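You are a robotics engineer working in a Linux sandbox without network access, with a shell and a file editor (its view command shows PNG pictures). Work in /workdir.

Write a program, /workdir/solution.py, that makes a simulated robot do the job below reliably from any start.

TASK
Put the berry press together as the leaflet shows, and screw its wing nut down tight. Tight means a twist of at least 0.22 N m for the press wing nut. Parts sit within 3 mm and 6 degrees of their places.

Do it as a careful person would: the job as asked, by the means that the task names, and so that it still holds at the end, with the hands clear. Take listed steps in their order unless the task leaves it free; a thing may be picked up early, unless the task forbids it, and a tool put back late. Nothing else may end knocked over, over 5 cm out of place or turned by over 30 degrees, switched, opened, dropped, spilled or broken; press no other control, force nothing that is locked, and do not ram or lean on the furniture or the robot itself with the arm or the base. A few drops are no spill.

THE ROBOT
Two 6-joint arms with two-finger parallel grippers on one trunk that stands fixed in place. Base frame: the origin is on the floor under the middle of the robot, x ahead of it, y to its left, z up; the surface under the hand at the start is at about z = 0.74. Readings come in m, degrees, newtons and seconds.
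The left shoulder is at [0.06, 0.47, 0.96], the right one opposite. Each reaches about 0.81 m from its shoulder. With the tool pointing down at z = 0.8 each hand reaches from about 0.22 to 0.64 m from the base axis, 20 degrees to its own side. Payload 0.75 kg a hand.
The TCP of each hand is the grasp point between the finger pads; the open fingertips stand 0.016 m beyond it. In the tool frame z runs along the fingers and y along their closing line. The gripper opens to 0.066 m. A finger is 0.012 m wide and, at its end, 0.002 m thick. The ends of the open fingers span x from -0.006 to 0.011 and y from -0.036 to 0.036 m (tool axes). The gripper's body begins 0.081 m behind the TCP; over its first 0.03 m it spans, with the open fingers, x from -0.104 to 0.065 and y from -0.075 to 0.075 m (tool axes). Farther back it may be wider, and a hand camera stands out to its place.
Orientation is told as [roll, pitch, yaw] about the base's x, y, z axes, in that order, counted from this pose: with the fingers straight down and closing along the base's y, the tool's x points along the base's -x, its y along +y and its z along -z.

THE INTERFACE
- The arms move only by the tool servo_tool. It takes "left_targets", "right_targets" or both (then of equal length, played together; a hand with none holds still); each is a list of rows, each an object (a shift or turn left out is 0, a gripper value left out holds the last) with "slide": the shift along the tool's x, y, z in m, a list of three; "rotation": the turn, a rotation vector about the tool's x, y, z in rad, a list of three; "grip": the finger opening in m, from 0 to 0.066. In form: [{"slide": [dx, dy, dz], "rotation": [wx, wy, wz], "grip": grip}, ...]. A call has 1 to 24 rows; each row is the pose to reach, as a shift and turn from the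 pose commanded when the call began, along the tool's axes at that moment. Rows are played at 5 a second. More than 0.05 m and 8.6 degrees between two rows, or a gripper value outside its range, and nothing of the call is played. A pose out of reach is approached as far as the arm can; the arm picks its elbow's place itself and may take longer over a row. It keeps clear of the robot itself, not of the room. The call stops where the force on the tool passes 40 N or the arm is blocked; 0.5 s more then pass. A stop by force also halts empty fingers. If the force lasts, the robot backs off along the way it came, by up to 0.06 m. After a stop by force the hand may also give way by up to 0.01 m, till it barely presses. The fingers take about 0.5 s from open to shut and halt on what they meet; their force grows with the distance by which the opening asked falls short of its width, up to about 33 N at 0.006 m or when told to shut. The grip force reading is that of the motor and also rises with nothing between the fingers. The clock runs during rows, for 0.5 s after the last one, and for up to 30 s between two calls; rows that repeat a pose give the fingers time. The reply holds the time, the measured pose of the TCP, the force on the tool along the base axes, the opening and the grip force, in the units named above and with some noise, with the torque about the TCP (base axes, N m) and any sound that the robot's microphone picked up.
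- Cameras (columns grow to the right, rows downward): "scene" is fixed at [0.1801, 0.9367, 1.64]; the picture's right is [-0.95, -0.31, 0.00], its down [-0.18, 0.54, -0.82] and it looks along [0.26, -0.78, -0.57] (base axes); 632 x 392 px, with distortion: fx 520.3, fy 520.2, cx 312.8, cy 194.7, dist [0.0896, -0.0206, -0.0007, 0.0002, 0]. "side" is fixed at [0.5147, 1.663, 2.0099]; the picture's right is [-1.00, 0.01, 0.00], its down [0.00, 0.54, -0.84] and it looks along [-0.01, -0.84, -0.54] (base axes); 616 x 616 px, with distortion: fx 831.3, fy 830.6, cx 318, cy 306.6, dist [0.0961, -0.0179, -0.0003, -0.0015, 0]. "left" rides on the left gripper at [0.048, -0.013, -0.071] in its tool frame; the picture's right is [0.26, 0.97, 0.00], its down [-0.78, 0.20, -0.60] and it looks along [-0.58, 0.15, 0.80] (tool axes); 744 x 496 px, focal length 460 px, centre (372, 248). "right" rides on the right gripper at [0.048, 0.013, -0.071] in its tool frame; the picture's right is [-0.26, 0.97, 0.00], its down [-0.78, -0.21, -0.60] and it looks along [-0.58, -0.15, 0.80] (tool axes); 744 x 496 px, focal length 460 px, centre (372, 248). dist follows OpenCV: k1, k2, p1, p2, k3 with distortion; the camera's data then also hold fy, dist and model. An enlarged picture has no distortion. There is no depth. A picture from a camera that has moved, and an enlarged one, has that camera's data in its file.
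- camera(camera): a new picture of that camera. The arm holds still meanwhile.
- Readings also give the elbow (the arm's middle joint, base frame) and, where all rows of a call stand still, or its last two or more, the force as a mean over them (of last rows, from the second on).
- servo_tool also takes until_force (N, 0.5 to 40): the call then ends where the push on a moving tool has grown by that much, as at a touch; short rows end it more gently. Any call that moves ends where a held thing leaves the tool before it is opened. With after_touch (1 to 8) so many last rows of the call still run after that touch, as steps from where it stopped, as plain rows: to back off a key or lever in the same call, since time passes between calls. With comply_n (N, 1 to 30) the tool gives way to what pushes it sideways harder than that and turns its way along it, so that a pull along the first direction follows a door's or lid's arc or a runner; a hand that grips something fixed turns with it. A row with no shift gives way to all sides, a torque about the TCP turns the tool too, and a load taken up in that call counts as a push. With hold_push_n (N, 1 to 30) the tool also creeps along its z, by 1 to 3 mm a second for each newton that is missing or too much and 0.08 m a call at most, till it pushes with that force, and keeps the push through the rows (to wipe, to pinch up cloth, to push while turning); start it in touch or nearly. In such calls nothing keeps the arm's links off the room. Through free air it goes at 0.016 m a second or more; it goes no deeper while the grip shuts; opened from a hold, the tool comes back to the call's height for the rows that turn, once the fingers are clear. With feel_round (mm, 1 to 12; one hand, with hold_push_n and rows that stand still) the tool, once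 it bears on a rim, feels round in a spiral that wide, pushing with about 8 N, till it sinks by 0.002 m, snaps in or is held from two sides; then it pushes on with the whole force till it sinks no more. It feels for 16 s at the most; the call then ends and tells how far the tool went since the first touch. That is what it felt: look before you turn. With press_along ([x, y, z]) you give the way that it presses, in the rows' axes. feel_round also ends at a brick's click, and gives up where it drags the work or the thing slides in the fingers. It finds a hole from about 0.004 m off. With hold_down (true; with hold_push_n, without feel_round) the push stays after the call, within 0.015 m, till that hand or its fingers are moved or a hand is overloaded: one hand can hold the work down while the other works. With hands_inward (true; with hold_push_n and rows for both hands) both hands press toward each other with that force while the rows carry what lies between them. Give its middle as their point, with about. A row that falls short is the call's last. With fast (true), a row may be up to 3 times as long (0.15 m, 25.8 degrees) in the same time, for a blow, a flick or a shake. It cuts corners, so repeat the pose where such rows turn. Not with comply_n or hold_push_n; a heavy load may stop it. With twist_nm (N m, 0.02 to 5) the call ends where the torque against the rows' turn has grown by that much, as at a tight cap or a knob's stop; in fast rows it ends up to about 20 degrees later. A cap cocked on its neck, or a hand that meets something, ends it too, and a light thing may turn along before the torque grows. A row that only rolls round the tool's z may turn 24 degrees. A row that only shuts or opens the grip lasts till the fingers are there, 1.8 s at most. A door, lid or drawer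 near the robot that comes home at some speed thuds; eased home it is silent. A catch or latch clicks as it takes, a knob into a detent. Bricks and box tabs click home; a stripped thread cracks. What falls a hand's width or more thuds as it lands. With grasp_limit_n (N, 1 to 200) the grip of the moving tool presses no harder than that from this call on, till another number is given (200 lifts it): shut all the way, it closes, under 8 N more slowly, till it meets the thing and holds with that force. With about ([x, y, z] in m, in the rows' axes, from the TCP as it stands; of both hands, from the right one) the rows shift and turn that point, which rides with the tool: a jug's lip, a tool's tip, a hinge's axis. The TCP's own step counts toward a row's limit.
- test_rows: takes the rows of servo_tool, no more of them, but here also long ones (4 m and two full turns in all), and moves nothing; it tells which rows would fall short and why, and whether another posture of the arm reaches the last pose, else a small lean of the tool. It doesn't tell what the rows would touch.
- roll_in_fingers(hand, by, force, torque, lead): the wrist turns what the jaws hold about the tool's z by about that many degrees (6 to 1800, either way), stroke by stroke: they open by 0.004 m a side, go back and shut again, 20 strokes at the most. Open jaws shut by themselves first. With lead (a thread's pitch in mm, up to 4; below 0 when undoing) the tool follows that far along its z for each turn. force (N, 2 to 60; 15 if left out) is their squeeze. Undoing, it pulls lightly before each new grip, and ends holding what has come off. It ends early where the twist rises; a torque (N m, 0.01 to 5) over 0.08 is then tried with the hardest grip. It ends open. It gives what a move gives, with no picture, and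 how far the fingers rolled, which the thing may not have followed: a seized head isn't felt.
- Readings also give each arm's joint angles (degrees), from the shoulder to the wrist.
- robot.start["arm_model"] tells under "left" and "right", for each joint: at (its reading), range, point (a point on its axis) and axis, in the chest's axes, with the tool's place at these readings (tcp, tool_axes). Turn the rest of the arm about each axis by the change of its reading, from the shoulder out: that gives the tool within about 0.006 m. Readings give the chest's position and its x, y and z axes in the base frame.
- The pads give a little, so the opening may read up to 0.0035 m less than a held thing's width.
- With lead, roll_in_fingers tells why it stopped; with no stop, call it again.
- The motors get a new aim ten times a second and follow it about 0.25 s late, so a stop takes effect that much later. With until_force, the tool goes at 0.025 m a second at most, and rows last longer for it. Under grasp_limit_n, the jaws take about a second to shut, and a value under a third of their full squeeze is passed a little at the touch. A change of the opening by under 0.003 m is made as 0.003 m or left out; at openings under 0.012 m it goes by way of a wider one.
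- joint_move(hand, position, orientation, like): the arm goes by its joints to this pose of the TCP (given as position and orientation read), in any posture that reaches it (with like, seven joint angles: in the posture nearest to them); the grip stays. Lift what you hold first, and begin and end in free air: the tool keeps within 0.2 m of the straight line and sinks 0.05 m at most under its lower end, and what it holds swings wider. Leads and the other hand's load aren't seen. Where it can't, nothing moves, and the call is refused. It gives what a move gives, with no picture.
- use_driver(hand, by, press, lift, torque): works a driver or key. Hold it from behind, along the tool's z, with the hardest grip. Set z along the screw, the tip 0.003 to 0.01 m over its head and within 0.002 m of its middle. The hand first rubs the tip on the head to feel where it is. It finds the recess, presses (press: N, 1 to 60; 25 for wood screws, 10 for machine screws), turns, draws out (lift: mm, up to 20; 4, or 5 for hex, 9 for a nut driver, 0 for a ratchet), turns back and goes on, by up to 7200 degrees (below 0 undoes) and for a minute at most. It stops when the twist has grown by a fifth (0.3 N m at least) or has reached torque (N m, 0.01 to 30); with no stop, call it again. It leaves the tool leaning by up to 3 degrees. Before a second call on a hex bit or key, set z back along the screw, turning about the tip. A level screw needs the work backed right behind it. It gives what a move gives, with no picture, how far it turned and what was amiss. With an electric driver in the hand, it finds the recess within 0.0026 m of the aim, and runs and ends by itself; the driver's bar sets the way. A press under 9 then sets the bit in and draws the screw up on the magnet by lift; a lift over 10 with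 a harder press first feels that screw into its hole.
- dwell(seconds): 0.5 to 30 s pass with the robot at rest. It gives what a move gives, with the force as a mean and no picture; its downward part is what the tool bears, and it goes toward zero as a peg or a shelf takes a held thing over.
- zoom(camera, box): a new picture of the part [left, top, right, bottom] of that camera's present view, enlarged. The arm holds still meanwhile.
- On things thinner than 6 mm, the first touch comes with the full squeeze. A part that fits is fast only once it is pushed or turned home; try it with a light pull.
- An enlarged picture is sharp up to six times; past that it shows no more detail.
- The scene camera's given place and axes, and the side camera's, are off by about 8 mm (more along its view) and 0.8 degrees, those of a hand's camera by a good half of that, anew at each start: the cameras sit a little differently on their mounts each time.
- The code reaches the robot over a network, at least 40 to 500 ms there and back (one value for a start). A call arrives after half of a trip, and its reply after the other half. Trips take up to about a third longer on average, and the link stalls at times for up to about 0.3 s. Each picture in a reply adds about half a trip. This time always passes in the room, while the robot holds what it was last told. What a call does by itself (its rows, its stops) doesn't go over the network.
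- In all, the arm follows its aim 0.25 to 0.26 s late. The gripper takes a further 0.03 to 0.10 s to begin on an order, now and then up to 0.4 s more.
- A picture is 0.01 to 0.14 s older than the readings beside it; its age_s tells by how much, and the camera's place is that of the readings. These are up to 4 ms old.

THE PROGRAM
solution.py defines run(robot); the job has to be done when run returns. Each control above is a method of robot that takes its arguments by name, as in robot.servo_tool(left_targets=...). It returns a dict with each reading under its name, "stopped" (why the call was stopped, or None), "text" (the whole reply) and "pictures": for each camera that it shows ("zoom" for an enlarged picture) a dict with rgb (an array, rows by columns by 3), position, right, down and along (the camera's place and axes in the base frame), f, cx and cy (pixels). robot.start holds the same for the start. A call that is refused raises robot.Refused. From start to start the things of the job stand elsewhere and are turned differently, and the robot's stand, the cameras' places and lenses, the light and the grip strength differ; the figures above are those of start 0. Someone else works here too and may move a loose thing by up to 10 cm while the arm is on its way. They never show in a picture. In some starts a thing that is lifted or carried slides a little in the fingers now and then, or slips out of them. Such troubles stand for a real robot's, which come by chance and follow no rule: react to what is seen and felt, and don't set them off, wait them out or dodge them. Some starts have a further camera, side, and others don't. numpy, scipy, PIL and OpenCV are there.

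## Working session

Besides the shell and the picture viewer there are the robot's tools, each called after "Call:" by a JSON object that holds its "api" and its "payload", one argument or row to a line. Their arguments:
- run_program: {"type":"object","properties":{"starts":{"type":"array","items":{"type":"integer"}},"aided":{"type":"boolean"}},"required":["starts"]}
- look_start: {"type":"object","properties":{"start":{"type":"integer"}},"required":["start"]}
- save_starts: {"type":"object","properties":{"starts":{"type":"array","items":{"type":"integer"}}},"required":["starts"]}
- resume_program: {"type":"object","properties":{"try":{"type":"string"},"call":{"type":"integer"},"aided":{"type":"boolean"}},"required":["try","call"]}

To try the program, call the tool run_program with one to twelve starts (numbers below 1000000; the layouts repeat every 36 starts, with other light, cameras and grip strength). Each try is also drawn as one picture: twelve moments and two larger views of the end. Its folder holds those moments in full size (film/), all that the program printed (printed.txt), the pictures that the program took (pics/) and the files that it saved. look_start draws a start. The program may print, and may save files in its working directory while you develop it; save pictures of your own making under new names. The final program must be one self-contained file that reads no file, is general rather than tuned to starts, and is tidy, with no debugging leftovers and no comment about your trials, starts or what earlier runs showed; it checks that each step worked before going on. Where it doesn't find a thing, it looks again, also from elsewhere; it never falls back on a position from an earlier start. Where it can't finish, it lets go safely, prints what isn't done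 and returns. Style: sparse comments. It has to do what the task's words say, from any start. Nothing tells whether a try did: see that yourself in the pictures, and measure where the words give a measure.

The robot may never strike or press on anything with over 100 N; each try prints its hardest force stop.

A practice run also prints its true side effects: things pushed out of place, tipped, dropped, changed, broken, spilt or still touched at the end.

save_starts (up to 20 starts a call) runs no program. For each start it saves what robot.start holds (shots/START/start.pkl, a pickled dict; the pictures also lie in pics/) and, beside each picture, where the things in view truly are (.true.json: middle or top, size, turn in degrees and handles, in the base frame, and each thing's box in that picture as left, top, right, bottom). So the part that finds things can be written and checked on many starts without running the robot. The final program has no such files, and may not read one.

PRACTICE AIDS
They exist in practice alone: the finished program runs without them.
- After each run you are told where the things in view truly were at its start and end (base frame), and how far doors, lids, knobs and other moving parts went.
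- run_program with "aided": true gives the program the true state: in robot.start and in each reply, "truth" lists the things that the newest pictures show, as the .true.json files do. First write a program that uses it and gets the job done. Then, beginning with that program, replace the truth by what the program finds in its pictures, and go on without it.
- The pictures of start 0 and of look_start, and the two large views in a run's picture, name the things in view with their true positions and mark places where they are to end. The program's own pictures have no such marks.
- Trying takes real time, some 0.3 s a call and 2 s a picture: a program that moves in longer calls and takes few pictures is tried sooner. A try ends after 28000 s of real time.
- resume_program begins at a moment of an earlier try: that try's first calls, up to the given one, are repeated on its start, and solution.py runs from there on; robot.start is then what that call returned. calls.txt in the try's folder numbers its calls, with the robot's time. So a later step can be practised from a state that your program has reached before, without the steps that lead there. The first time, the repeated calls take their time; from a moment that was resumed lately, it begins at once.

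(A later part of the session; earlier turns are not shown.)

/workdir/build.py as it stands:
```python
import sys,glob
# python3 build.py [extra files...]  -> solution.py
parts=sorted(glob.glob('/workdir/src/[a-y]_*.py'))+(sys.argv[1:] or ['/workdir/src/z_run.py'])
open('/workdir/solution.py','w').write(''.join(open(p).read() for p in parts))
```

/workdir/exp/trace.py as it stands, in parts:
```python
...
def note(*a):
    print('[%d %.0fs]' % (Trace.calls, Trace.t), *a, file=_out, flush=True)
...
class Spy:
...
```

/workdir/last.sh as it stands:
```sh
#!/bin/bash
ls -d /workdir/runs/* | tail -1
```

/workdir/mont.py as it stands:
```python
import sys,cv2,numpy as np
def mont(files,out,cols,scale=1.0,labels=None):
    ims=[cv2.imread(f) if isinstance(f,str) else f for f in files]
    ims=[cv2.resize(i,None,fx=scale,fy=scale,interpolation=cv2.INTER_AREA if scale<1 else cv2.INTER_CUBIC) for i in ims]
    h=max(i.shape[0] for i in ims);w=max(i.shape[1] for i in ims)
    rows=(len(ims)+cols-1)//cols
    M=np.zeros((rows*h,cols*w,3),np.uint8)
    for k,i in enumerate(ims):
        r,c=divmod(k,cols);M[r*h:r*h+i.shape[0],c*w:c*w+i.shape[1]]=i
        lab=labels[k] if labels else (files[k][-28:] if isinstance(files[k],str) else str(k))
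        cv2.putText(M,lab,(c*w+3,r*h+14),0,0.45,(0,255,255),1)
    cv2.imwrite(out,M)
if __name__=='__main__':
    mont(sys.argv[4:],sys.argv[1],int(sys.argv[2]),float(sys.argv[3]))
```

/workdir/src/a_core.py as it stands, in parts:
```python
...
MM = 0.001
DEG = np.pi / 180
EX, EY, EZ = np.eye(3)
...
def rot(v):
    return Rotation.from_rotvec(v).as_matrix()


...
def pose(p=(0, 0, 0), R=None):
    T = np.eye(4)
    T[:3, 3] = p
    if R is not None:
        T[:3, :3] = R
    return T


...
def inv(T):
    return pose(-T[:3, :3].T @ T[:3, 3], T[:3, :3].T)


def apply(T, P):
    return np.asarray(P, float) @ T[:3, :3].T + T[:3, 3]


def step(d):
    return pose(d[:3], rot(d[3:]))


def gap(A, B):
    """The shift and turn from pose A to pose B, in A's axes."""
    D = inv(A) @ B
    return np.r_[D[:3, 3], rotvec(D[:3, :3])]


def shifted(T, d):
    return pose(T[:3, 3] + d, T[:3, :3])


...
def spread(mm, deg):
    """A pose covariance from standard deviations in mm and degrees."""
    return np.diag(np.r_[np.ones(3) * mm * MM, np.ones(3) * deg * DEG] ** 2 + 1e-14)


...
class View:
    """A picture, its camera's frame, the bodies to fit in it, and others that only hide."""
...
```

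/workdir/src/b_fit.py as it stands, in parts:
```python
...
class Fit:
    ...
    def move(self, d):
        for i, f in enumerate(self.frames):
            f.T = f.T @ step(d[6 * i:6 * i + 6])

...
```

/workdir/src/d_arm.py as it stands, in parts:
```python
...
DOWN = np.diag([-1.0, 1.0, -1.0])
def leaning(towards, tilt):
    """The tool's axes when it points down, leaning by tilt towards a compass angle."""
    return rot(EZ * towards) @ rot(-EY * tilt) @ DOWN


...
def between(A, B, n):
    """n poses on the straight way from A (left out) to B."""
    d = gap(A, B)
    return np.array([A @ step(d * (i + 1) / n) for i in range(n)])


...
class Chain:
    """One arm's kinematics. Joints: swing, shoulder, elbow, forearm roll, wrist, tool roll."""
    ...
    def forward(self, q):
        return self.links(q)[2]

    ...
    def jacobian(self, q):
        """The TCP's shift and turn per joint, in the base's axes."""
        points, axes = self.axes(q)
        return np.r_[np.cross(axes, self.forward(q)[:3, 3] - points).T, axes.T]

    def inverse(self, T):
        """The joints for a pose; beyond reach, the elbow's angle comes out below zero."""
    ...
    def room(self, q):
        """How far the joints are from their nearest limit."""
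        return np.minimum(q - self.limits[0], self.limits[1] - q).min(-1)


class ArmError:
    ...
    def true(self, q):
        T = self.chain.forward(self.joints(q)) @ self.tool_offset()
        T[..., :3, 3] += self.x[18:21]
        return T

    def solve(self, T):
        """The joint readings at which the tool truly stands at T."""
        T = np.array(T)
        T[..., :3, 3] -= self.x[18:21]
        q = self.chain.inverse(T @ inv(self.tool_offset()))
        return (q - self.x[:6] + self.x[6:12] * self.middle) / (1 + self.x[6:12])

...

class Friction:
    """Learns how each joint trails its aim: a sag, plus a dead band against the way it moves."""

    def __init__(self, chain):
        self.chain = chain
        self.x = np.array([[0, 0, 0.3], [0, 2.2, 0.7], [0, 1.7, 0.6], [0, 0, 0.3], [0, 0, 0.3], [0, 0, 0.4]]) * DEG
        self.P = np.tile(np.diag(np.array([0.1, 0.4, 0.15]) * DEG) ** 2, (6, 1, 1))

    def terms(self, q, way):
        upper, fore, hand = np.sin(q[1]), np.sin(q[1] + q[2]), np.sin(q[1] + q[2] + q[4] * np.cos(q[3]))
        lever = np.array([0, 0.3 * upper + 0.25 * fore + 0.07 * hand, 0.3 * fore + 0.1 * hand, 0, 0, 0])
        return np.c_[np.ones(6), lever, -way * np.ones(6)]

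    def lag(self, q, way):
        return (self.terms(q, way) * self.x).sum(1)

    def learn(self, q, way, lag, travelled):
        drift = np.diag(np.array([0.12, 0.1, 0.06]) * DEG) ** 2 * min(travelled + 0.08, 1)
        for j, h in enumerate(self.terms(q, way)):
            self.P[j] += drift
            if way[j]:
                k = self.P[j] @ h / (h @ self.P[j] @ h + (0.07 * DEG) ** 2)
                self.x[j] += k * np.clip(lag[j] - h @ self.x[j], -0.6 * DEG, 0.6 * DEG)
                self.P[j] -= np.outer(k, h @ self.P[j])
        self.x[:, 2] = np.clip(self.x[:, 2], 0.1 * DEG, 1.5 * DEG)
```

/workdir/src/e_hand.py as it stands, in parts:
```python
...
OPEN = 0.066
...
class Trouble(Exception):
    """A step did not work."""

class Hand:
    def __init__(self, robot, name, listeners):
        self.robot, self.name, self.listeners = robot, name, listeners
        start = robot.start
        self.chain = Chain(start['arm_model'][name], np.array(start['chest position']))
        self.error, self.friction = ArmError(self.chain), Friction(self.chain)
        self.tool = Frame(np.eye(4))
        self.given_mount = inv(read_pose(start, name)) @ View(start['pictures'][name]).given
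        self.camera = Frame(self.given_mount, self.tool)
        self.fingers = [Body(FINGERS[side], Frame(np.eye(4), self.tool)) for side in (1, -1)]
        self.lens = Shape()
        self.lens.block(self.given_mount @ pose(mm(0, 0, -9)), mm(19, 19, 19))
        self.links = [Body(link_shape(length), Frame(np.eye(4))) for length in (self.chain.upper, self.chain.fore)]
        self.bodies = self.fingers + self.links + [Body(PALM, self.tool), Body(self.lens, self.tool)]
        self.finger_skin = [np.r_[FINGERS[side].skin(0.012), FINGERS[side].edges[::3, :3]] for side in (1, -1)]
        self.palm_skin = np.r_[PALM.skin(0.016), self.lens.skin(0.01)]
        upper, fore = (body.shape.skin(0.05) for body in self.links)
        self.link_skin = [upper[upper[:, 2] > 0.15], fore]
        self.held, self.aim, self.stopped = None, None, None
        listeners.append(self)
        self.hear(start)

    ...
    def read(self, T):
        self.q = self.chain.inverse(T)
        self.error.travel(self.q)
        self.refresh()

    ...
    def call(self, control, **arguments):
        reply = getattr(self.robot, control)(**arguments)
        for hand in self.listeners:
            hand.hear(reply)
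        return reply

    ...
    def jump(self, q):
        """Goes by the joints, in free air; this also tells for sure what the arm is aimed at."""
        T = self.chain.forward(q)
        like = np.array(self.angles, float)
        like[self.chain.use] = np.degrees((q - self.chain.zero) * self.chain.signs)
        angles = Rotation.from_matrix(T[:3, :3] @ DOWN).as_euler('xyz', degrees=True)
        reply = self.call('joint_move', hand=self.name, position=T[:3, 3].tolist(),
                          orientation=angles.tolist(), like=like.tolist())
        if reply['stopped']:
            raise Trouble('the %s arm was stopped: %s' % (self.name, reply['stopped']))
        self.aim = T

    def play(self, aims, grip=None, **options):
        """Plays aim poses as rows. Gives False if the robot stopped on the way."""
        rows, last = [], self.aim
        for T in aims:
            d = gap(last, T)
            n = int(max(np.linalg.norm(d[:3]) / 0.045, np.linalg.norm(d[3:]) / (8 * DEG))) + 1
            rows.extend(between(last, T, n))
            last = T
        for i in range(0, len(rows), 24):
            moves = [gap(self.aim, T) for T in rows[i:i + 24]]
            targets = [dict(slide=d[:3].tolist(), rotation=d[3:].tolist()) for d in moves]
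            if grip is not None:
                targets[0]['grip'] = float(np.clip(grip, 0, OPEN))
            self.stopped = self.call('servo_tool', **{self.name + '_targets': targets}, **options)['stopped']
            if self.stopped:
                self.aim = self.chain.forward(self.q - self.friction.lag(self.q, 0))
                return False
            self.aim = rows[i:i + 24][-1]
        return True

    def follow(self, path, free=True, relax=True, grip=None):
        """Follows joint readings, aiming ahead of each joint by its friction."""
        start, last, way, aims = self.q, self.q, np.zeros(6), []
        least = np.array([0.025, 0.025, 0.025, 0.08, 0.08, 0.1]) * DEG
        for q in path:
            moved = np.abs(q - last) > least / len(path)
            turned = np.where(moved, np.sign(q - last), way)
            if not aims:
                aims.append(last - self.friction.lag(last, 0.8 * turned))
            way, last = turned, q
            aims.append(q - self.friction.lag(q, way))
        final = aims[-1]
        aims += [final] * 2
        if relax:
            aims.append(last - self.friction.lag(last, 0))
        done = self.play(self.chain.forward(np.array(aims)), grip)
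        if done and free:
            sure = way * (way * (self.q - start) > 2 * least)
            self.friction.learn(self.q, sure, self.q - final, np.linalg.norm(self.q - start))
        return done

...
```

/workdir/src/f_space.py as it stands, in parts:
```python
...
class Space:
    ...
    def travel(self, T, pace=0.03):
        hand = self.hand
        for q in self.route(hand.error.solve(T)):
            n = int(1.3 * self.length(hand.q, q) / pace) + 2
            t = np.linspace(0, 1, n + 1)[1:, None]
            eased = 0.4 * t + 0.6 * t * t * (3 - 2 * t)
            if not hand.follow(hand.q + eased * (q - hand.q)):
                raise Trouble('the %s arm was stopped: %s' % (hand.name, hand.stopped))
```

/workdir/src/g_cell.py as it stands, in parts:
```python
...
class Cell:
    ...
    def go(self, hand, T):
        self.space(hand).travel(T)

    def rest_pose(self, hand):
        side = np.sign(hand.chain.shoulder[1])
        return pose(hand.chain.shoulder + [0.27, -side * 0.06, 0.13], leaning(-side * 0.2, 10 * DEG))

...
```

```bash
cd /workdir; cat > tmp/t.py <<'E'
import sys
exec(open('dev.py').read())
np.set_printoptions(precision=2,suppress=True,linewidth=190,floatmode='fixed',sign=' ')
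st=pickle.load(open('shots/0/start.pkl','rb')); ch=Chain(st['arm_model']['right'],np.array(st['chest position']))
log=pickle.load(open(sys.argv[1]+'/log.pkl','rb'))
mean={s:np.mean([q-a for tag,ss,a,q,A in log if ss==s],0) for s in (1,-1)}
print(mean[1]/DEG,mean[-1]/DEG)
eul=lambda T:Rotation.from_matrix(T[:3,:3]@DOWN).as_euler('xyz',degrees=True)
for tag,s,a,q,A in log[:18]+log[-9:]:
    C=ch.forward(q-mean[s])
    print(tag,s,eul(A),eul(C)-eul(A),A[:3,3]*1000,(C-A)[:3,3]*1000)
E
python3 tmp/t.py $(./last.sh)
```

```text
[-0.33  1.06  0.21 -0.08 -0.03 -0.28] [ 0.23  0.20  0.98  0.09  0.25  0.15]
servo 1 [  4.08 -28.18  27.81] [-0.05  0.08  0.25] [ 369.26 -241.04 1024.72] [ 0.08  0.41 -0.93]
servo 1 [  5.69 -26.17  27.11] [-0.12  0.29  0.15] [ 352.34 -237.99 1020.41] [ 0.34  0.41 -0.46]
servo 1 [  7.28 -24.60  26.21] [-0.08  0.34  0.15] [ 337.29 -235.89 1019.17] [-0.69 -0.66 -1.34]
servo 1 [  8.99 -22.48  25.37] [ 0.24  0.05  0.18] [ 319.79 -234.03 1015.34] [-0.66  0.12 -0.13]
servo 1 [ 10.53 -20.73  24.85] [-0.06 -0.08 -0.09] [ 303.60 -231.74 1013.92] [ 0.53 -0.04 -0.29]
servo 1 [ 11.78 -18.84  24.44] [-0.19 -0.06 -0.07] [ 286.80 -231.76 1011.58] [ 0.74  0.21  0.62]
servo 1 [ 13.22 -16.92  23.90] [-0.00 -0.15 -0.12] [ 270.64 -230.64 1009.63] [ 0.92 -0.08  0.58]
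servo 1 [ 14.16 -14.89  23.66] [ 0.16 -0.36 -0.17] [ 254.62 -232.49 1007.41] [ 0.76 -0.20  1.27]
servo 1 [ 15.27 -12.86  23.46] [ 0.16 -0.27  0.05] [ 239.03 -232.87 1005.00] [ 0.17  0.11  1.67]
servo -1 [ 13.01 -16.59  24.42] [-0.14 -0.12 -0.03] [ 269.54 -231.70 1007.28] [ 0.58  0.31  0.38]
servo -1 [ 11.69 -18.42  25.06] [-0.06 -0.10 -0.07] [ 285.78 -231.57 1008.31] [ 0.10  0.23  0.48]
servo -1 [ 10.33 -20.43  25.51] [ 0.05 -0.09  0.10] [ 303.08 -232.77 1011.08] [-1.06  0.35 -0.04]
servo -1 [  8.61 -22.14  26.40] [-0.18  0.00  0.03] [ 319.41 -234.36 1012.84] [-0.58  0.58  0.41]
servo -1 [  6.75 -23.73  27.27] [-0.09 -0.10  0.09] [ 336.50 -237.44 1012.71] [ 0.71 -0.03  0.47]
servo -1 [  4.95 -25.35  28.23] [ 0.05  0.01 -0.05] [ 352.93 -238.93 1014.53] [-0.21 -0.39  0.26]
servo -1 [  2.99 -26.64  29.30] [ 0.05 -0.10 -0.19] [ 369.25 -242.76 1014.78] [-0.39  0.40 -0.07]
servo -1 [  1.38 -28.13  30.20] [-0.20  0.10 -0.16] [ 384.68 -244.48 1016.59] [-0.33 -0.23  0.04]
servo -1 [ -0.35 -29.82  30.94] [ 0.16 -0.02 -0.06] [ 401.67 -248.05 1019.93] [-0.30  0.03 -1.54]
jump -1 [ 13.18 -16.61  25.31] [ 0.08  0.09  0.18] [ 266.91 -227.46 1010.00] [ 0.06 -0.02  0.37]
jump -1 [ 12.15 -18.61  25.43] [ 0.08 -0.20 -0.14] [ 283.59 -227.31 1012.49] [ 0.13 -0.25 -0.15]
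jump -1 [ 10.87 -20.50  25.86] [ 0.02  0.08  0.05] [ 299.89 -226.91 1014.01] [-0.04  0.20  0.05]
jump -1 [  9.34 -22.22  26.36] [-0.40  0.19  0.26] [ 316.02 -229.08 1015.52] [ 0.07 -0.48 -0.35]
jump -1 [  7.90 -23.96  26.94] [ 0.18  0.22 -0.11] [ 332.27 -231.53 1018.19] [-0.05 -0.05 -0.19]
jump -1 [  6.09 -25.34  27.78] [ 0.14  0.10 -0.12] [ 348.16 -235.08 1019.08] [-0.32  0.76  0.04]
jump -1 [  4.44 -26.81  28.53] [-0.18  0.17  0.16] [ 364.34 -238.02 1020.90] [-0.28  0.03 -0.37]
jump -1 [  2.65 -28.34  29.58] [ 0.15  0.10 -0.06] [ 380.88 -240.24 1022.80] [ 0.19  0.26 -0.23]
jump -1 [  0.50 -29.89  30.86] [ 0.03 -0.15 -0.21] [ 396.61 -243.57 1025.85] [ 0.62  0.23 -0.33]
```

```bash
cd /workdir; cat > tmp/t.py <<'E'
import sys
exec(open('dev.py').read())
np.set_printoptions(precision=3,suppress=True,linewidth=190,floatmode='fixed',sign=' ')
st=pickle.load(open('shots/0/start.pkl','rb')); ch=Chain(st['arm_model']['right'],np.array(st['chest position']))
log=pickle.load(open(sys.argv[1]+'/log.pkl','rb'))
S=np.array([r[1] for r in log]);A=np.array([r[2] for r in log]);Q=np.array([r[3] for r in log])
X=np.c_[np.ones(len(S)),S,A[:,1],S*A[:,1]]
res=(Q-A)-X@np.linalg.lstsq(X,Q-A,rcond=None)[0]
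print('joint rms',res.std(0)/DEG); print(np.corrcoef(res.T))
TA=ch.forward(A);TC=ch.forward(A+res)
print('pos rms',(TC-TA)[:,:3,3].std(0)*1000)
print('rot rms tool',np.array([gap(a,c)[3:] for a,c in zip(TA,TC)]).std(0)/DEG)
def reps(T):
    R=T[:,:3,:3]; o={}
    o['pos']=T[:,:3,3]; o['joint']=ch.inverse(T)
    for nm,M in (('R',R),('RD',R@DOWN),('DR',DOWN@R)):
        r=Rotation.from_matrix(M)
        for e in ('xyz','XYZ','zyz','yxz','zxy'): o[nm+e]=np.unwrap(r.as_euler(e),axis=0)
        o[nm+'quat']=r.as_quat(canonical=True); o[nm+'rv']=r.as_rotvec()
    o['mat']=R.reshape(-1,9)
    return o
a,c=reps(TA),reps(TC); out=[]
for k in a:
    for j in range(a[k].shape[1]):
        d=c[k][:,j]-a[k][:,j]; sd=d.std()
        ps=1/np.linspace(1/(8*sd),1/(1.5*sd),3000)
        z=np.abs(np.exp(2j*np.pi*a[k][:,j][None]/ps[:,None])@d)/len(d)/sd
        out.append((z.max(),k,j,ps[z.argmax()],ps[z.argmax()]/DEG,sd))
for o in sorted(out,reverse=True)[:10]: print(o[1:3],np.array([o[0],*o[3:]]))
E
python3 tmp/t.py $(./last.sh) 2>&1 | grep -v Warn
```

```text
joint rms [ 0.133  0.091  0.117  0.206  0.153  0.280]
[[ 1.000 -0.281  0.011 -0.809  0.096  0.869]
 [-0.281  1.000 -0.694  0.079  0.443 -0.204]
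 [ 0.011 -0.694  1.000  0.157 -0.733 -0.037]
 [-0.809  0.079  0.157  1.000 -0.145 -0.878]
 [ 0.096  0.443 -0.733 -0.145  1.000  0.077]
 [ 0.869 -0.204 -0.037 -0.878  0.077  1.000]]
pos rms [ 0.522  0.358  0.440]
rot rms tool [ 0.123  0.127  0.113]
('RDzxy', 2) [ 0.477  0.011  0.657  0.002]
('DRzxy', 2) [ 0.477  0.011  0.657  0.002]
('Rzxy', 2) [ 0.477  0.011  0.657  0.002]
('RDXYZ', 1) [ 0.456  0.011  0.635  0.002]
('DRXYZ', 1) [ 0.456  0.011  0.635  0.002]
('RXYZ', 1) [ 0.456  0.011  0.635  0.002]
('mat', 2) [ 0.413  0.011  0.611  0.002]
('joint', 1) [ 0.377  0.003  0.194  0.002]
('Rzyz', 0) [ 0.359  0.032  1.819  0.005]
('RDzyz', 0) [ 0.359  0.032  1.819  0.005]
```

```bash
cd /workdir; cat >> tmp/t.py <<'E'
print()
for k,ps in (('mat',(.01,.005,.02)),('pos',(.001,.002)),('RDxyz',(.5*DEG,.01,DEG)),('Rquat',(.01,.005,.002)),('Rrv',(.01,.005))):
    for p in ps:
        d=c[k]-a[k]; z=(np.exp(2j*np.pi*a[k]/p)*d).mean(0)/d.std(0)
        print(k,round(p,4),np.abs(z),np.angle(z).round(1))
rv=np.array([gap(a,c)[3:] for a,c in zip(TA,TC)])/DEG
print('autocorr',[(rv[1:,j]*rv[:-1,j]).mean()/rv[:,j].var() for j in range(3)])
print(np.sort(np.abs(rv).ravel())[::-1][:12], np.sort(np.linalg.norm(rv,axis=1))[::5])
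E
python3 tmp/t.py $(./last.sh) 2>&1 | tail -16
```

```text
mat 0.01 [ 0.098  0.098  0.042  0.194  0.041  0.121  0.101  0.228  0.189] [ 0.600 -0.600  1.100 -3.000  1.600  0.600 -2.200 -2.600  0.700]
mat 0.005 [ 0.180  0.075  0.040  0.157  0.192  0.117  0.092  0.092  0.070] [ 1.500 -0.700  0.400  2.000 -1.100 -1.100 -0.800  2.400 -2.800]
mat 0.02 [ 0.170  0.223  0.126  0.103  0.141  0.165  0.128  0.112  0.033] [ 0.600 -2.200  0.700 -0.400 -1.300  2.000 -3.000 -0.000  1.100]
pos 0.001 [ 0.247  0.069  0.156] [-1.900  2.500  3.000]
pos 0.002 [ 0.175  0.010  0.160] [ 0.800  2.700 -2.800]
RDxyz 0.0087 [ 0.103  0.079  0.013] [-0.300  0.100 -2.100]
RDxyz 0.01 [ 0.111  0.181  0.086] [-2.000  1.800 -2.400]
RDxyz 0.0175 [ 0.187  0.095  0.212] [ 0.300 -2.700  1.800]
Rquat 0.01 [ 0.109  0.191  0.161  0.067] [ 2.600  2.900 -1.500 -1.900]
Rquat 0.005 [ 0.090  0.101  0.120  0.119] [-1.600  2.800  1.300 -2.300]
Rquat 0.002 [ 0.072  0.150  0.029  0.116] [ 0.600 -0.500 -1.400  1.300]
Rrv 0.01 [ 0.116  0.150  0.258] [-2.100  2.900  0.400]
Rrv 0.005 [ 0.076  0.049  0.256] [ 1.900 -1.500 -2.800]
autocorr [np.float64(-0.16158581151777587), np.float64(0.09308183359177458), np.float64(-0.12199708092129968)]
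[ 0.324  0.305  0.301  0.293  0.285  0.268  0.241  0.234  0.234  0.223  0.214  0.213] [ 0.043  0.114  0.133  0.144  0.151  0.167  0.188  0.221  0.243  0.271  0.345]
```

```bash
cd /workdir; cat > exp/e2.py <<'E'

def run(robot):
    robot = Spy(robot)
    cell = Cell(robot)
    h = cell.right
    log = []
    T = pose([0.40, -0.25, 1.02], leaning(30 * DEG, 30 * DEG))
    h.jump(h.chain.inverse(T))
    away = h.chain.forward(h.chain.inverse(T) - 3 * DEG * np.array([1, -1, 1, 1, 1, 1]))
    def sample(tag, A):
        h.play([away] * 3 + [A] * 3)
        p = robot.camera(camera='right')['pictures']['right']
        log.append((tag, A, View(p).given @ inv(h.given_mount)))
    for k in range(5): sample('same', T)
    for k in range(22): sample('yaw', pose(T[:3, 3], rot(EZ * k * .08 * DEG) @ T[:3, :3]))
    for k in range(16): sample('x', shifted(T, EX * k * .15 * MM))
    pickle.dump(log, open('log.pkl', 'wb'))
E
python3 build.py exp/trace.py exp/e2.py
```

```text
(no output)
```

Call:
{"api": "run_program", "payload": {
  "starts": [0]
}}

```text
start 0: the program ran to its end; ended at 94 s after 87 calls; force stops 0; side effects: none; picture: runs/015_start0/film.png
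truly, at the start (base frame, m): press stave middle [0.502, 0.284, 0.803], turned -90.0 degrees; press stave middle [0.502, 0.22, 0.803], turned -90.0 degrees; press stave middle [0.502, 0.156, 0.803], turned -90.0 degrees; press stave middle [0.55, 0.284, 0.803], turned -90.0 degrees; press stave middle [0.55, 0.22, 0.803], turned -90.0 degrees; press stave middle [0.55, 0.156, 0.803], turned -90.0 degrees; press stave middle [0.598, 0.284, 0.803], turned -90.0 degrees; press stave middle [0.598, 0.22, 0.803], turned -90.0 degrees; press stave middle [0.598, 0.156, 0.803], turned -90.0 degrees; drain grid middle [0.641, -0.251, 0.75], turned -78.0 degrees; basket hoop middle [0.449, -0.254, 0.758], turned -88.0 degrees; pressing plate middle [0.497, -0.409, 0.783], turned -74.0 degrees; pressing block middle [0.632, -0.366, 0.756], turned -81.0 degrees; thrust collar middle [0.597, -0.468, 0.745], turned -83.0 degrees; press wing nut middle [0.724, -0.395, 0.758], turned -124.0 degrees
truly, at the end (base frame, m): press stave middle [0.502, 0.284, 0.803], turned -90.0 degrees; press stave middle [0.502, 0.22, 0.803], turned -90.0 degrees; press stave middle [0.502, 0.156, 0.803], turned -90.0 degrees; press stave middle [0.55, 0.284, 0.803], turned -90.0 degrees; press stave middle [0.55, 0.22, 0.803], turned -90.0 degrees; press stave middle [0.55, 0.156, 0.803], turned -90.0 degrees; press stave middle [0.598, 0.284, 0.803], turned -90.0 degrees; press stave middle [0.598, 0.22, 0.803], turned -90.0 degrees; press stave middle [0.598, 0.156, 0.803], turned -90.0 degrees; drain grid middle [0.641, -0.251, 0.75], turned -78.0 degrees; basket hoop middle [0.449, -0.254, 0.758], turned -88.0 degrees; pressing plate middle [0.497, -0.409, 0.783], turned -74.0 degrees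; pressing block middle [0.632, -0.366, 0.756], turned -81.0 degrees; thrust collar middle [0.597, -0.468, 0.745], turned -83.0 degrees; press wing nut middle [0.724, -0.395, 0.758], turned -124.0 degrees
```

```bash
cd /workdir; cat > tmp/t2.py <<'E'
import sys
exec(open('dev.py').read())
np.set_printoptions(precision=2,suppress=True,linewidth=190,floatmode='fixed',sign=' ')
log=pickle.load(open(sys.argv[1]+'/log.pkl','rb'))
eul=lambda T:Rotation.from_matrix(T[:3,:3]@DOWN).as_euler('xyz',degrees=True)
A0,C0=log[1][1:]
for tag,A,C in log: print(tag,f'{(eul(A)-eul(A0))[2]:.2f} {(A-A0)[0,3]*1000:.2f}',eul(C)-eul(C0),(C-C0)[:3,3]*1000)
E
python3 tmp/t2.py $(./last.sh)
```

```text
same 0.00 0.00 [-0.23 -0.17  0.12] [ 1.16  0.76  0.08]
same 0.00 0.00 [ 0.00  0.00  0.00] [ 0.00  0.00  0.00]
same 0.00 0.00 [-0.19 -0.04 -0.00] [ 0.02 -0.00  0.69]
same 0.00 0.00 [-0.24  0.10  0.10] [-1.08 -1.07  0.91]
same 0.00 0.00 [ 0.02  0.09  0.01] [ 0.43 -0.90  0.57]
yaw 0.00 0.00 [-0.29 -0.02  0.11] [ 2.01  0.13  1.78]
yaw 0.08 0.00 [-0.38  0.10  0.59] [ 1.27  0.88  1.34]
yaw 0.16 0.00 [-0.19 -0.06  0.15] [ 1.36  0.10  0.92]
yaw 0.24 0.00 [-0.32 -0.07  0.37] [ 1.54  0.43  1.26]
yaw 0.32 0.00 [-0.02  0.18  0.16] [ 0.73 -0.38  0.97]
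yaw 0.40 0.00 [-0.21  0.06  0.68] [ 1.76  0.10  1.07]
yaw 0.48 0.00 [-0.28  0.00  0.84] [ 1.85  0.04  0.96]
yaw 0.56 0.00 [-0.09  0.02  0.75] [ 0.58  2.23  0.79]
yaw 0.64 0.00 [-0.06 -0.04  0.71] [ 1.42  0.54  1.17]
yaw 0.72 0.00 [ 0.08  0.13  0.69] [ 0.66  1.11  1.12]
yaw 0.80 0.00 [ 0.11 -0.01  0.86] [-0.06  0.51 -0.21]
yaw 0.88 0.00 [-0.30  0.23  1.06] [ 0.03  0.41 -0.14]
yaw 0.96 0.00 [-0.07 -0.16  1.00] [ 0.56  0.23  1.03]
yaw 1.04 0.00 [ 0.11 -0.11  0.99] [ 1.34 -0.29  0.63]
yaw 1.12 0.00 [-0.06 -0.16  1.06] [ 1.83 -0.28  1.13]
yaw 1.20 0.00 [-0.15 -0.13  1.13] [ 0.92 -0.10  1.10]
yaw 1.28 0.00 [-0.12 -0.14  1.57] [ 0.99 -0.61  1.41]
yaw 1.36 0.00 [ 0.39 -0.10  1.01] [ 0.17 -0.97  0.45]
yaw 1.44 0.00 [ 0.05  0.13  1.56] [ 1.15 -0.73  0.72]
yaw 1.52 0.00 [-0.22 -0.01  1.74] [ 1.48 -0.95  0.55]
yaw 1.60 0.00 [-0.19 -0.09  1.80] [ 1.59 -1.02  0.76]
yaw 1.68 0.00 [ 0.23  0.06  1.33] [ 1.81 -1.01  0.47]
x 0.00 0.00 [-0.30  0.07  0.27] [ 1.39  0.07  0.86]
x 0.00 0.15 [-0.06 -0.07  0.09] [ 0.93 -0.03  0.70]
x 0.00 0.30 [-0.28 -0.08  0.11] [ 1.64  0.15  0.76]
x 0.00 0.45 [ 0.01 -0.06  0.00] [ 1.82 -0.46  0.17]
x 0.00 0.60 [-0.09  0.11 -0.05] [ 1.00 -1.00  0.77]
x 0.00 0.75 [-0.27 -0.06  0.22] [ 1.18 -0.30  1.64]
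x 0.00 0.90 [-0.06  0.17  0.06] [ 0.90 -1.45  0.79]
x 0.00 1.05 [-0.21  0.09  0.09] [ 2.12 -1.15  1.53]
x 0.00 1.20 [-0.14 -0.01  0.17] [ 2.51 -0.64  2.05]
x 0.00 1.35 [-0.30 -0.15  0.05] [ 3.52  1.27  0.66]
x 0.00 1.50 [-0.01 -0.06 -0.01] [ 3.35  0.80  0.39]
x 0.00 1.65 [-0.21 -0.12  0.10] [ 3.54 -0.47  0.71]
x 0.00 1.80 [-0.33 -0.20  0.34] [ 2.74 -0.78  0.14]
x 0.00 1.95 [-0.01 -0.11  0.09] [ 3.33  0.14  0.45]
x 0.00 2.10 [-0.24 -0.19  0.10] [ 3.39 -0.17  1.10]
x 0.00 2.25 [-0.20 -0.25  0.11] [ 2.70 -0.10  0.37]
```

```bash
cd /workdir
python3 - <<'E'
s=open('/workdir/src/d_arm.py').read()
i=s.index('class Friction:')
s=s[:i]+'''class Friction:
    """Learns how each joint trails its aim: a sag and a dead band, both growing with its load."""

    def __init__(self, chain):
        self.chain = chain
        self.x = np.array([[0, 0, 0.28, 0], [0, 2.2, 0.35, 0.7], [0, 1.7, 0.3, 0.4],
                           [0, 0, 0.18, 0], [0, 0, 0.22, 0], [0, 0, 0.28, 0]]).ravel() * DEG
        self.P = np.diag(np.tile(np.array([0.1, 0.4, 0.1, 0.25]) * DEG, 6) ** 2)

    def levers(self, q):
        upper, fore, hand = np.sin(q[1]), np.sin(q[1] + q[2]), np.sin(q[1] + q[2] + q[4] * np.cos(q[3]))
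        return np.array([0, 0.3 * upper + 0.25 * fore + 0.07 * hand, 0.3 * fore + 0.1 * hand,
                         0.3 * np.sin(q[3]) * np.sin(q[4]) * fore, 0.3 * hand, 0])

    def band(self, q):
        """Each joint rests within half of aim + sag."""
        x, lever = self.x.reshape(6, 4).T, self.levers(q)
        return x[0] + x[1] * lever, np.maximum(x[2] + x[3] * np.abs(lever), 0.05 * DEG)

    def rest(self, q, aim):
        sag, half = self.band(q)
        return np.clip(q, aim + sag - half, aim + sag + half)

    def learn(self, q, way, lag, travelled, turning):
        drift = np.tile(np.array([0.05, 0.05, 0.04, 0.03]) * DEG, 6) ** 2
        self.P += np.diag(drift) * min(travelled + 0.03, 1)
        used, lever = np.flatnonzero(way), self.levers(q)
        if len(used):
            terms = np.c_[np.ones(6), lever, -way, -way * np.abs(lever)]
            H = (np.eye(6)[:, :, None] * terms).reshape(6, 24)[used]
            back = np.linalg.inv(self.chain.jacobian(q))[used]
            noise = back @ spread(0.4, 0.13 if turning else 0.035) @ back.T + np.eye(len(used)) * (0.04 * DEG) ** 2
            K = self.P @ H.T @ np.linalg.inv(H @ self.P @ H.T + noise)
            self.x += K @ np.clip(lag[used] - H @ self.x, -0.7 * DEG, 0.7 * DEG)
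            self.P -= K @ H @ self.P

    def slide(self, q, aim, lever, shift):
        """The aim's turn-free shift that moves a point, lever from the TCP, by shift."""
        sag, half = self.band(q)
        J = self.chain.jacobian(q)
        point, joints = J[:3] + np.cross(J[3:].T, lever).T, np.linalg.inv(self.chain.jacobian(aim))[:, :3]
        ways = np.array(list(np.ndindex((3,) * 6))) - 1
        moving = point * np.abs(ways)[:, None]
        A, b = moving @ joints, shift - np.einsum('nij,nj->ni', moving, aim + sag - ways * half - q)
        At = np.swapaxes(A, 1, 2)
        slides = np.linalg.solve(At @ A + 1e-3 * np.eye(3), At @ b[..., None])[..., 0]
        moves = self.rest(q, aim + slides @ joints.T) - q
        cost = (((moves @ point.T - shift) * [1, 1, 0.5]) ** 2).sum(1) + 4e-4 * (slides ** 2).sum(1)
        return slides[np.argmin(cost + 3e-4 * ((moves @ J[3:].T) ** 2).sum(1))]
'''
open('/workdir/src/d_arm.py','w').write(s)
s=open('/workdir/src/e_hand.py').read()
i=s.index('    def play(self')
s=s[:i]+'''    def play(self, aims, grip=None, **options):
        """Plays aim poses as rows; rows that turn are played less exactly than those that only shift."""
        rows, last = [], self.aim
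        for T in aims:
            d = gap(last, T)
            n = int(max(np.linalg.norm(d[:3]) / 0.045, np.linalg.norm(d[3:]) / (8 * DEG))) + 1
            rows.extend(between(last, T, n))
            last = T
        for i in range(0, len(rows), 24):
            moves = np.round([gap(self.aim, T) for T in rows[i:i + 24]], 8)
            targets = [dict(slide=d[:3].tolist(), rotation=d[3:].tolist()) for d in moves]
            if grip is not None:
                targets[0]['grip'] = float(np.clip(grip, 0, OPEN))
            stopped = self.call('servo_tool', **{self.name + '_targets': targets}, **options)['stopped']
            if stopped:
                self.aim = self.chain.forward(self.q - self.friction.band(self.q)[0])
                raise Stopped('the %s arm was stopped: %s' % (self.name, stopped))
            self.aim = self.aim @ step(moves[-1])

    def follow(self, path, free=True, relax=True, grip=None):
        """Follows joint readings, aiming ahead of each joint by its friction."""
        start, last, aims = self.q, self.q, []
        for q in path:
            sag, half = self.friction.band(q)
            way = np.clip((q - last) * len(path) / (0.3 * DEG), -1, 1)
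            if not aims:
                aims.append(last - sag + 0.7 * way * half)
            aims.append(q - sag + way * half)
            last = q
        self.play(self.chain.forward(np.array(aims + aims[-1:] + [last - sag] * relax)), grip)
        if free:
            way = np.fix(way) * (way * (self.q - start) > 0.3 * DEG)
            self.friction.learn(self.q, way, self.q - aims[-1], np.linalg.norm(self.q - start), True)

    def glide(self, T, pace=0.006, **options):
        """Moves the tool straight to T, by pace metres a row."""
        d = gap(self.tool.T, T)
        n = int(max(np.linalg.norm(d[:3]), 0.15 * np.linalg.norm(d[3:])) / pace) + 1
        path = self.error.solve(between(self.tool.T, T, n))
        if self.chain.room(path).min() < min(-3 * DEG, self.chain.room(self.q) - DEG):
            raise Trouble('out of the %s arm\\'s reach' % self.name)
        self.follow(path, **options)

    def slide(self, target, point=(0, 0, 0), pace=0.004, free=True):
        """Brings a point of the tool straight to target with no turn of the aim."""
        start, origin = self.q, apply(self.tool.T, point)
        n = int(np.linalg.norm(target - origin) / pace) + 1
        q, aims = start, [self.aim]
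        for i in range(n):
            T, aim = self.error.true(q), self.chain.inverse(aims[-1])
            wanted = origin + (target - origin) * (i + 1) / n - apply(T, point)
            aims.append(shifted(aims[-1], self.friction.slide(q, aim, T[:3, :3] @ point, wanted)))
            before, q = q, self.friction.rest(q, self.chain.inverse(aims[-1]))
        self.play(aims[1:] + aims[-1:])
        if free:
            moved = (self.q - start) * (np.abs(self.q - start) > 0.15 * DEG) * (n == 1)
            way = np.sign(np.where(np.abs(q - before) > 0.01 * DEG, q - before, moved))
            self.friction.learn(self.q, way, self.q - self.chain.inverse(self.aim), np.linalg.norm(self.q - start), False)

    def settle(self, target, point=(0, 0, 0), within=0.6 * MM, height=1.5 * MM, tries=6):
        for _ in range(tries):
            miss = target - apply(self.tool.T, point)
            if np.hypot(*miss[:2]) < within and abs(miss[2]) < height:
                return
            self.slide(target - EZ * miss[2] * (abs(miss[2]) < 0.6 * height), point)

    def relax(self):
        """Aims at where the arm stands, so that it neither presses nor creeps."""
        self.play([self.chain.forward(self.q - self.friction.band(self.q)[0])])

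    def grip(self, width, rows=4):
        self.play([self.aim] * rows, width)
        return self.width
'''
s=s.replace('''class Hand:''','''class Stopped(Trouble):
    """The robot broke off a move."""


class Hand:''')
s=s.replace("self.held, self.aim, self.stopped = None, None, None","self.held, self.aim = None, None")
s=s.replace("raise Trouble('the %s arm was stopped: %s' % (self.name, reply['stopped']))","raise Stopped('the %s arm was stopped: %s' % (self.name, reply['stopped']))")
open('/workdir/src/e_hand.py','w').write(s)
s=open('/workdir/src/f_space.py').read()
s=s.replace('''            if not hand.follow(hand.q + eased * (q - hand.q)):
                raise Trouble('the %s arm was stopped: %s' % (hand.name, hand.stopped))
''','''            hand.follow(hand.q + eased * (q - hand.q))
''')
open('/workdir/src/f_space.py','w').write(s)
E
cat > exp/e3.py <<'E'

def run(robot):
    robot = Spy(robot)
    cell = Cell(robot)
    rng = np.random.default_rng(0)
    for h in cell.hands:
        h.jump(h.q); cell.go(h, cell.rest_pose(h))
        s = np.sign(h.chain.shoulder[1]); G, S, D = [], [], []
        for k in range(7):
            T = pose([0.5, 0.0, 1.03] + rng.uniform(-.03, .03, 3), leaning((-s * 45 + rng.uniform(-30, 30)) * DEG, rng.uniform(35, 55) * DEG))
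            if h.chain.room(h.error.solve(T)) < .05: continue
            cell.go(h, T)
            point = T[:3, :3].T @ [0, 0, -.08]
            target = apply(T, point) + rng.normal(0, .001, 3) - EZ * .015
            h.glide(shifted(T, target - apply(T, point)), relax=False)
            out = ['go %s' % np.round((apply(h.tool.T, point) - target) / MM, 1)]
            for i in range(3):
                h.slide(target, point); out.append(np.round((apply(h.tool.T, point) - target) / MM, 1))
            for i in range(3):
                target = target - EZ * .007
                h.slide(target, point); out.append(np.round((apply(h.tool.T, point) - target) / MM, 1))
            note(*out, 'turn', np.round(gap(T, h.tool.T)[3:] / DEG, 1))
        note(h.friction.x.reshape(6, 4).T / DEG)
        cell.go(h, cell.rest_pose(h))
E
python3 build.py exp/trace.py exp/e3.py
```

```text
(no output)
```

Call:
{"api": "run_program", "payload": {
  "starts": [17]
}}

```text
start 17: the program ran to its end; ended at 207 s after 124 calls; force stops 0; side effects: none; picture: runs/016_start17/film.png
truly, at the start (base frame, m): press stave middle [0.502, 0.284, 0.803], turned -90.0 degrees; press stave middle [0.502, 0.22, 0.803], turned -90.0 degrees; press stave middle [0.502, 0.156, 0.803], turned -90.0 degrees; press stave middle [0.55, 0.284, 0.803], turned -90.0 degrees; press stave middle [0.55, 0.22, 0.803], turned -90.0 degrees; press stave middle [0.55, 0.156, 0.803], turned -90.0 degrees; press stave middle [0.598, 0.284, 0.803], turned -90.0 degrees; press stave middle [0.598, 0.22, 0.803], turned -90.0 degrees; press stave middle [0.598, 0.156, 0.803], turned -90.0 degrees; drain grid middle [0.668, -0.253, 0.75], turned -87.0 degrees; basket hoop middle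 [0.483, -0.279, 0.758], turned -57.0 degrees; pressing plate middle [0.516, -0.444, 0.783], turned -101.0 degrees; pressing block middle [0.63, -0.366, 0.756], turned -89.0 degrees; thrust collar middle [0.64, -0.449, 0.745], turned -115.0 degrees; press wing nut middle [0.71, -0.35, 0.758], turned -91.0 degrees
truly, at the end (base frame, m): press stave middle [0.502, 0.284, 0.803], turned -90.0 degrees; press stave middle [0.502, 0.22, 0.803], turned -90.0 degrees; press stave middle [0.502, 0.156, 0.803], turned -90.0 degrees; press stave middle [0.55, 0.284, 0.803], turned -90.0 degrees; press stave middle [0.55, 0.22, 0.803], turned -90.0 degrees; press stave middle [0.55, 0.156, 0.803], turned -90.0 degrees; press stave middle [0.598, 0.284, 0.803], turned -90.0 degrees; press stave middle [0.598, 0.22, 0.803], turned -90.0 degrees; press stave middle [0.598, 0.156, 0.803], turned -90.0 degrees; drain grid middle [0.668, -0.253, 0.75], turned -87.0 degrees; basket hoop middle [0.483, -0.279, 0.758], turned -57.0 degrees; pressing plate middle [0.516, -0.444, 0.783], turned -101.0 degrees; pressing block middle [0.63, -0.366, 0.756], turned -89.0 degrees; thrust collar middle [0.64, -0.449, 0.745], turned -115.0 degrees; press wing nut middle [0.71, -0.35, 0.758], turned -91.0 degrees
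```

```bash
cd /workdir; cat $(./last.sh)/trace.txt | cut -c1-230
```

```text
[12 25s] go [-0.9 -0.9  1.3] [-1.5 -0.5 -1.2] [-0.7  1.2 -1.2] [ 0.5  0.2 -0.6] [-0.2  1.7 -2.4] [-0.8 -1.   0.5] [ 1.5 -0.5  2.8] turn [ 0.2  0.1 -0. ]
[20 35s] go [ 0.5  1.3 -2.5] [-0.8 -1.  -0.3] [ 0.  -0.3 -1. ] [ 0.4 -0.1  0.6] [ 0.5  0.4 -0.1] [-0.5  0.4 -1.4] [0.  0.2 0.6] turn [0.3 0.2 0.2]
[28 48s] go [-2.5  2.1 -4.9] [-0.4  0.6 -1.5] [-0.2  0.3  1.8] [-0.1  0.3  1.8] [ 0.4 -0.3  0.4] [ 0.7 -0.6  2.7] [ 1.3 -1.1  4.7] turn [0.1 0.2 0.1]
[36 59s] go [-0.  -1.1 -2. ] [-0.8 -0.2 -0.3] [-0.2  0.5 -0.5] [-1.1  0.3 -0.9] [-0.4 -0.8  0.5] [ 0.5 -0.4 -0.9] [ 0.4 -0.5 -0. ] turn [0.1 1.1 0.9]
[44 72s] go [-0.2 -0.2  1. ] [-0.1 -0.4  1.1] [-0.1 -0.3  1. ] [-0.1 -0.2  0.9] [0.3 0.  1.5] [ 1.6 -1.4  4.2] [ 0.1 -0.2  0.8] turn [ 0.1 -0.8  0.4]
[52 84s] go [-0.3 -1.7 -2.1] [-0.1 -0.1 -2.1] [ 0.8  0.5 -1.8] [-0.1  0.3 -0.3] [0.2 0.1 1.9] [ 0.2 -0.3  1.8] [ 0.9 -1.2  3.7] turn [-0.2 -0.4 -0.5]
[60 95s] go [ 1.8  1.4 -1.3] [-0.9 -0.7 -0.3] [-0.6 -0.5 -1.6] [-0.2 -0.8  1.1] [ 0.9 -0.1  0.8] [-0.1  0.7 -0.7] [ 0.8  0.2 -0.5] turn [-0.1  0.2  0.1]
[60 95s] [[-0.04  0.11  0.08  0.09  0.22 -0.09]
 [ 0.    2.34  1.74 -1.23 -0.44  0.  ]
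 [ 0.29  0.39  0.4   0.18  0.25  0.3 ]
 [ 0.    0.79  0.52  0.11 -0.11  0.  ]]
[74 131s] go [ 0.1 -1.2 -1.8] [-0.3 -1.7 -1.5] [ 0.3 -0.3  0.1] [ 0.2 -0.   0.2] [-0.1  0.3  0.5] [0.5 0.6 0.4] [0.1 0.4 2. ] turn [-0.   0.1  0.2]
[82 142s] go [ 0.6 -0.4  0.3] [ 0.2 -0.7  0. ] [ 0.1  0.2 -1.3] [-0.3  0.7  1.2] [-1.2 -0.1 -1.5] [-0.5 -0.  -0.3] [ 0.4  0.1 -0.1] turn [ 0.4 -0.9 -0.3]
[90 154s] go [ 2.  -1.4  3.5] [ 0.8 -0.8  2.5] [-0.5 -0.1  1.2] [-1.   0.2  0.5] [ 1.  -0.5  1.8] [-0.2  0.8  0.4] [-0.3  1.1  0.7] turn [ 0.1 -0.7  0.1]
[98 165s] go [-0.2  0.1 -0.6] [-0.7 -0.2 -0.5] [0.5 0.6 0.3] [0.8 0.3 0.5] [ 1.3 -0.4  0.7] [ 0.4 -0.7 -0.6] [0.3 0.7 1.5] turn [ 0.3 -0.6  0.1]
[106 177s] go [-0.3  0.9 -0.3] [-0.2 -0.1 -0.3] [ 0.1  0.  -0. ] [0.3 0.2 1.1] [0.6 0.2 0.2] [-0.2 -0.2 -0.1] [-0.1 -0.1 -0. ] turn [ 0.4 -0.   0.3]
[114 187s] go [ 0.4 -0.4  1.5] [-0.1 -0.8  0.9] [-0.1 -0.5  1.2] [-0.5  0.3  1.5] [-0.5  0.3  0.4] [ 1.2 -0.6  1.3] [ 0.6 -0.3  0.5] turn [ 0.  -0.2 -0.4]
[122 198s] go [-0.5  2.1  1.2] [-0.5  0.8  0. ] [-0.2  0.6  0.2] [-0.2  0.5  0.3] [ 0.5 -0.2 -0.3] [ 0.5 -0.2  0.5] [0.2 0.9 2.4] turn [ 0.2 -0.4  0.2]
[122 198s] [[-0.06  0.17 -0.33 -0.07  0.35 -0.07]
 [ 0.    2.69  1.47 -0.87  0.67  0.  ]
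 [ 0.4   0.41  0.23  0.17  0.09  0.33]
 [ 0.    0.86  0.36  0.21  0.13  0.  ]]
```

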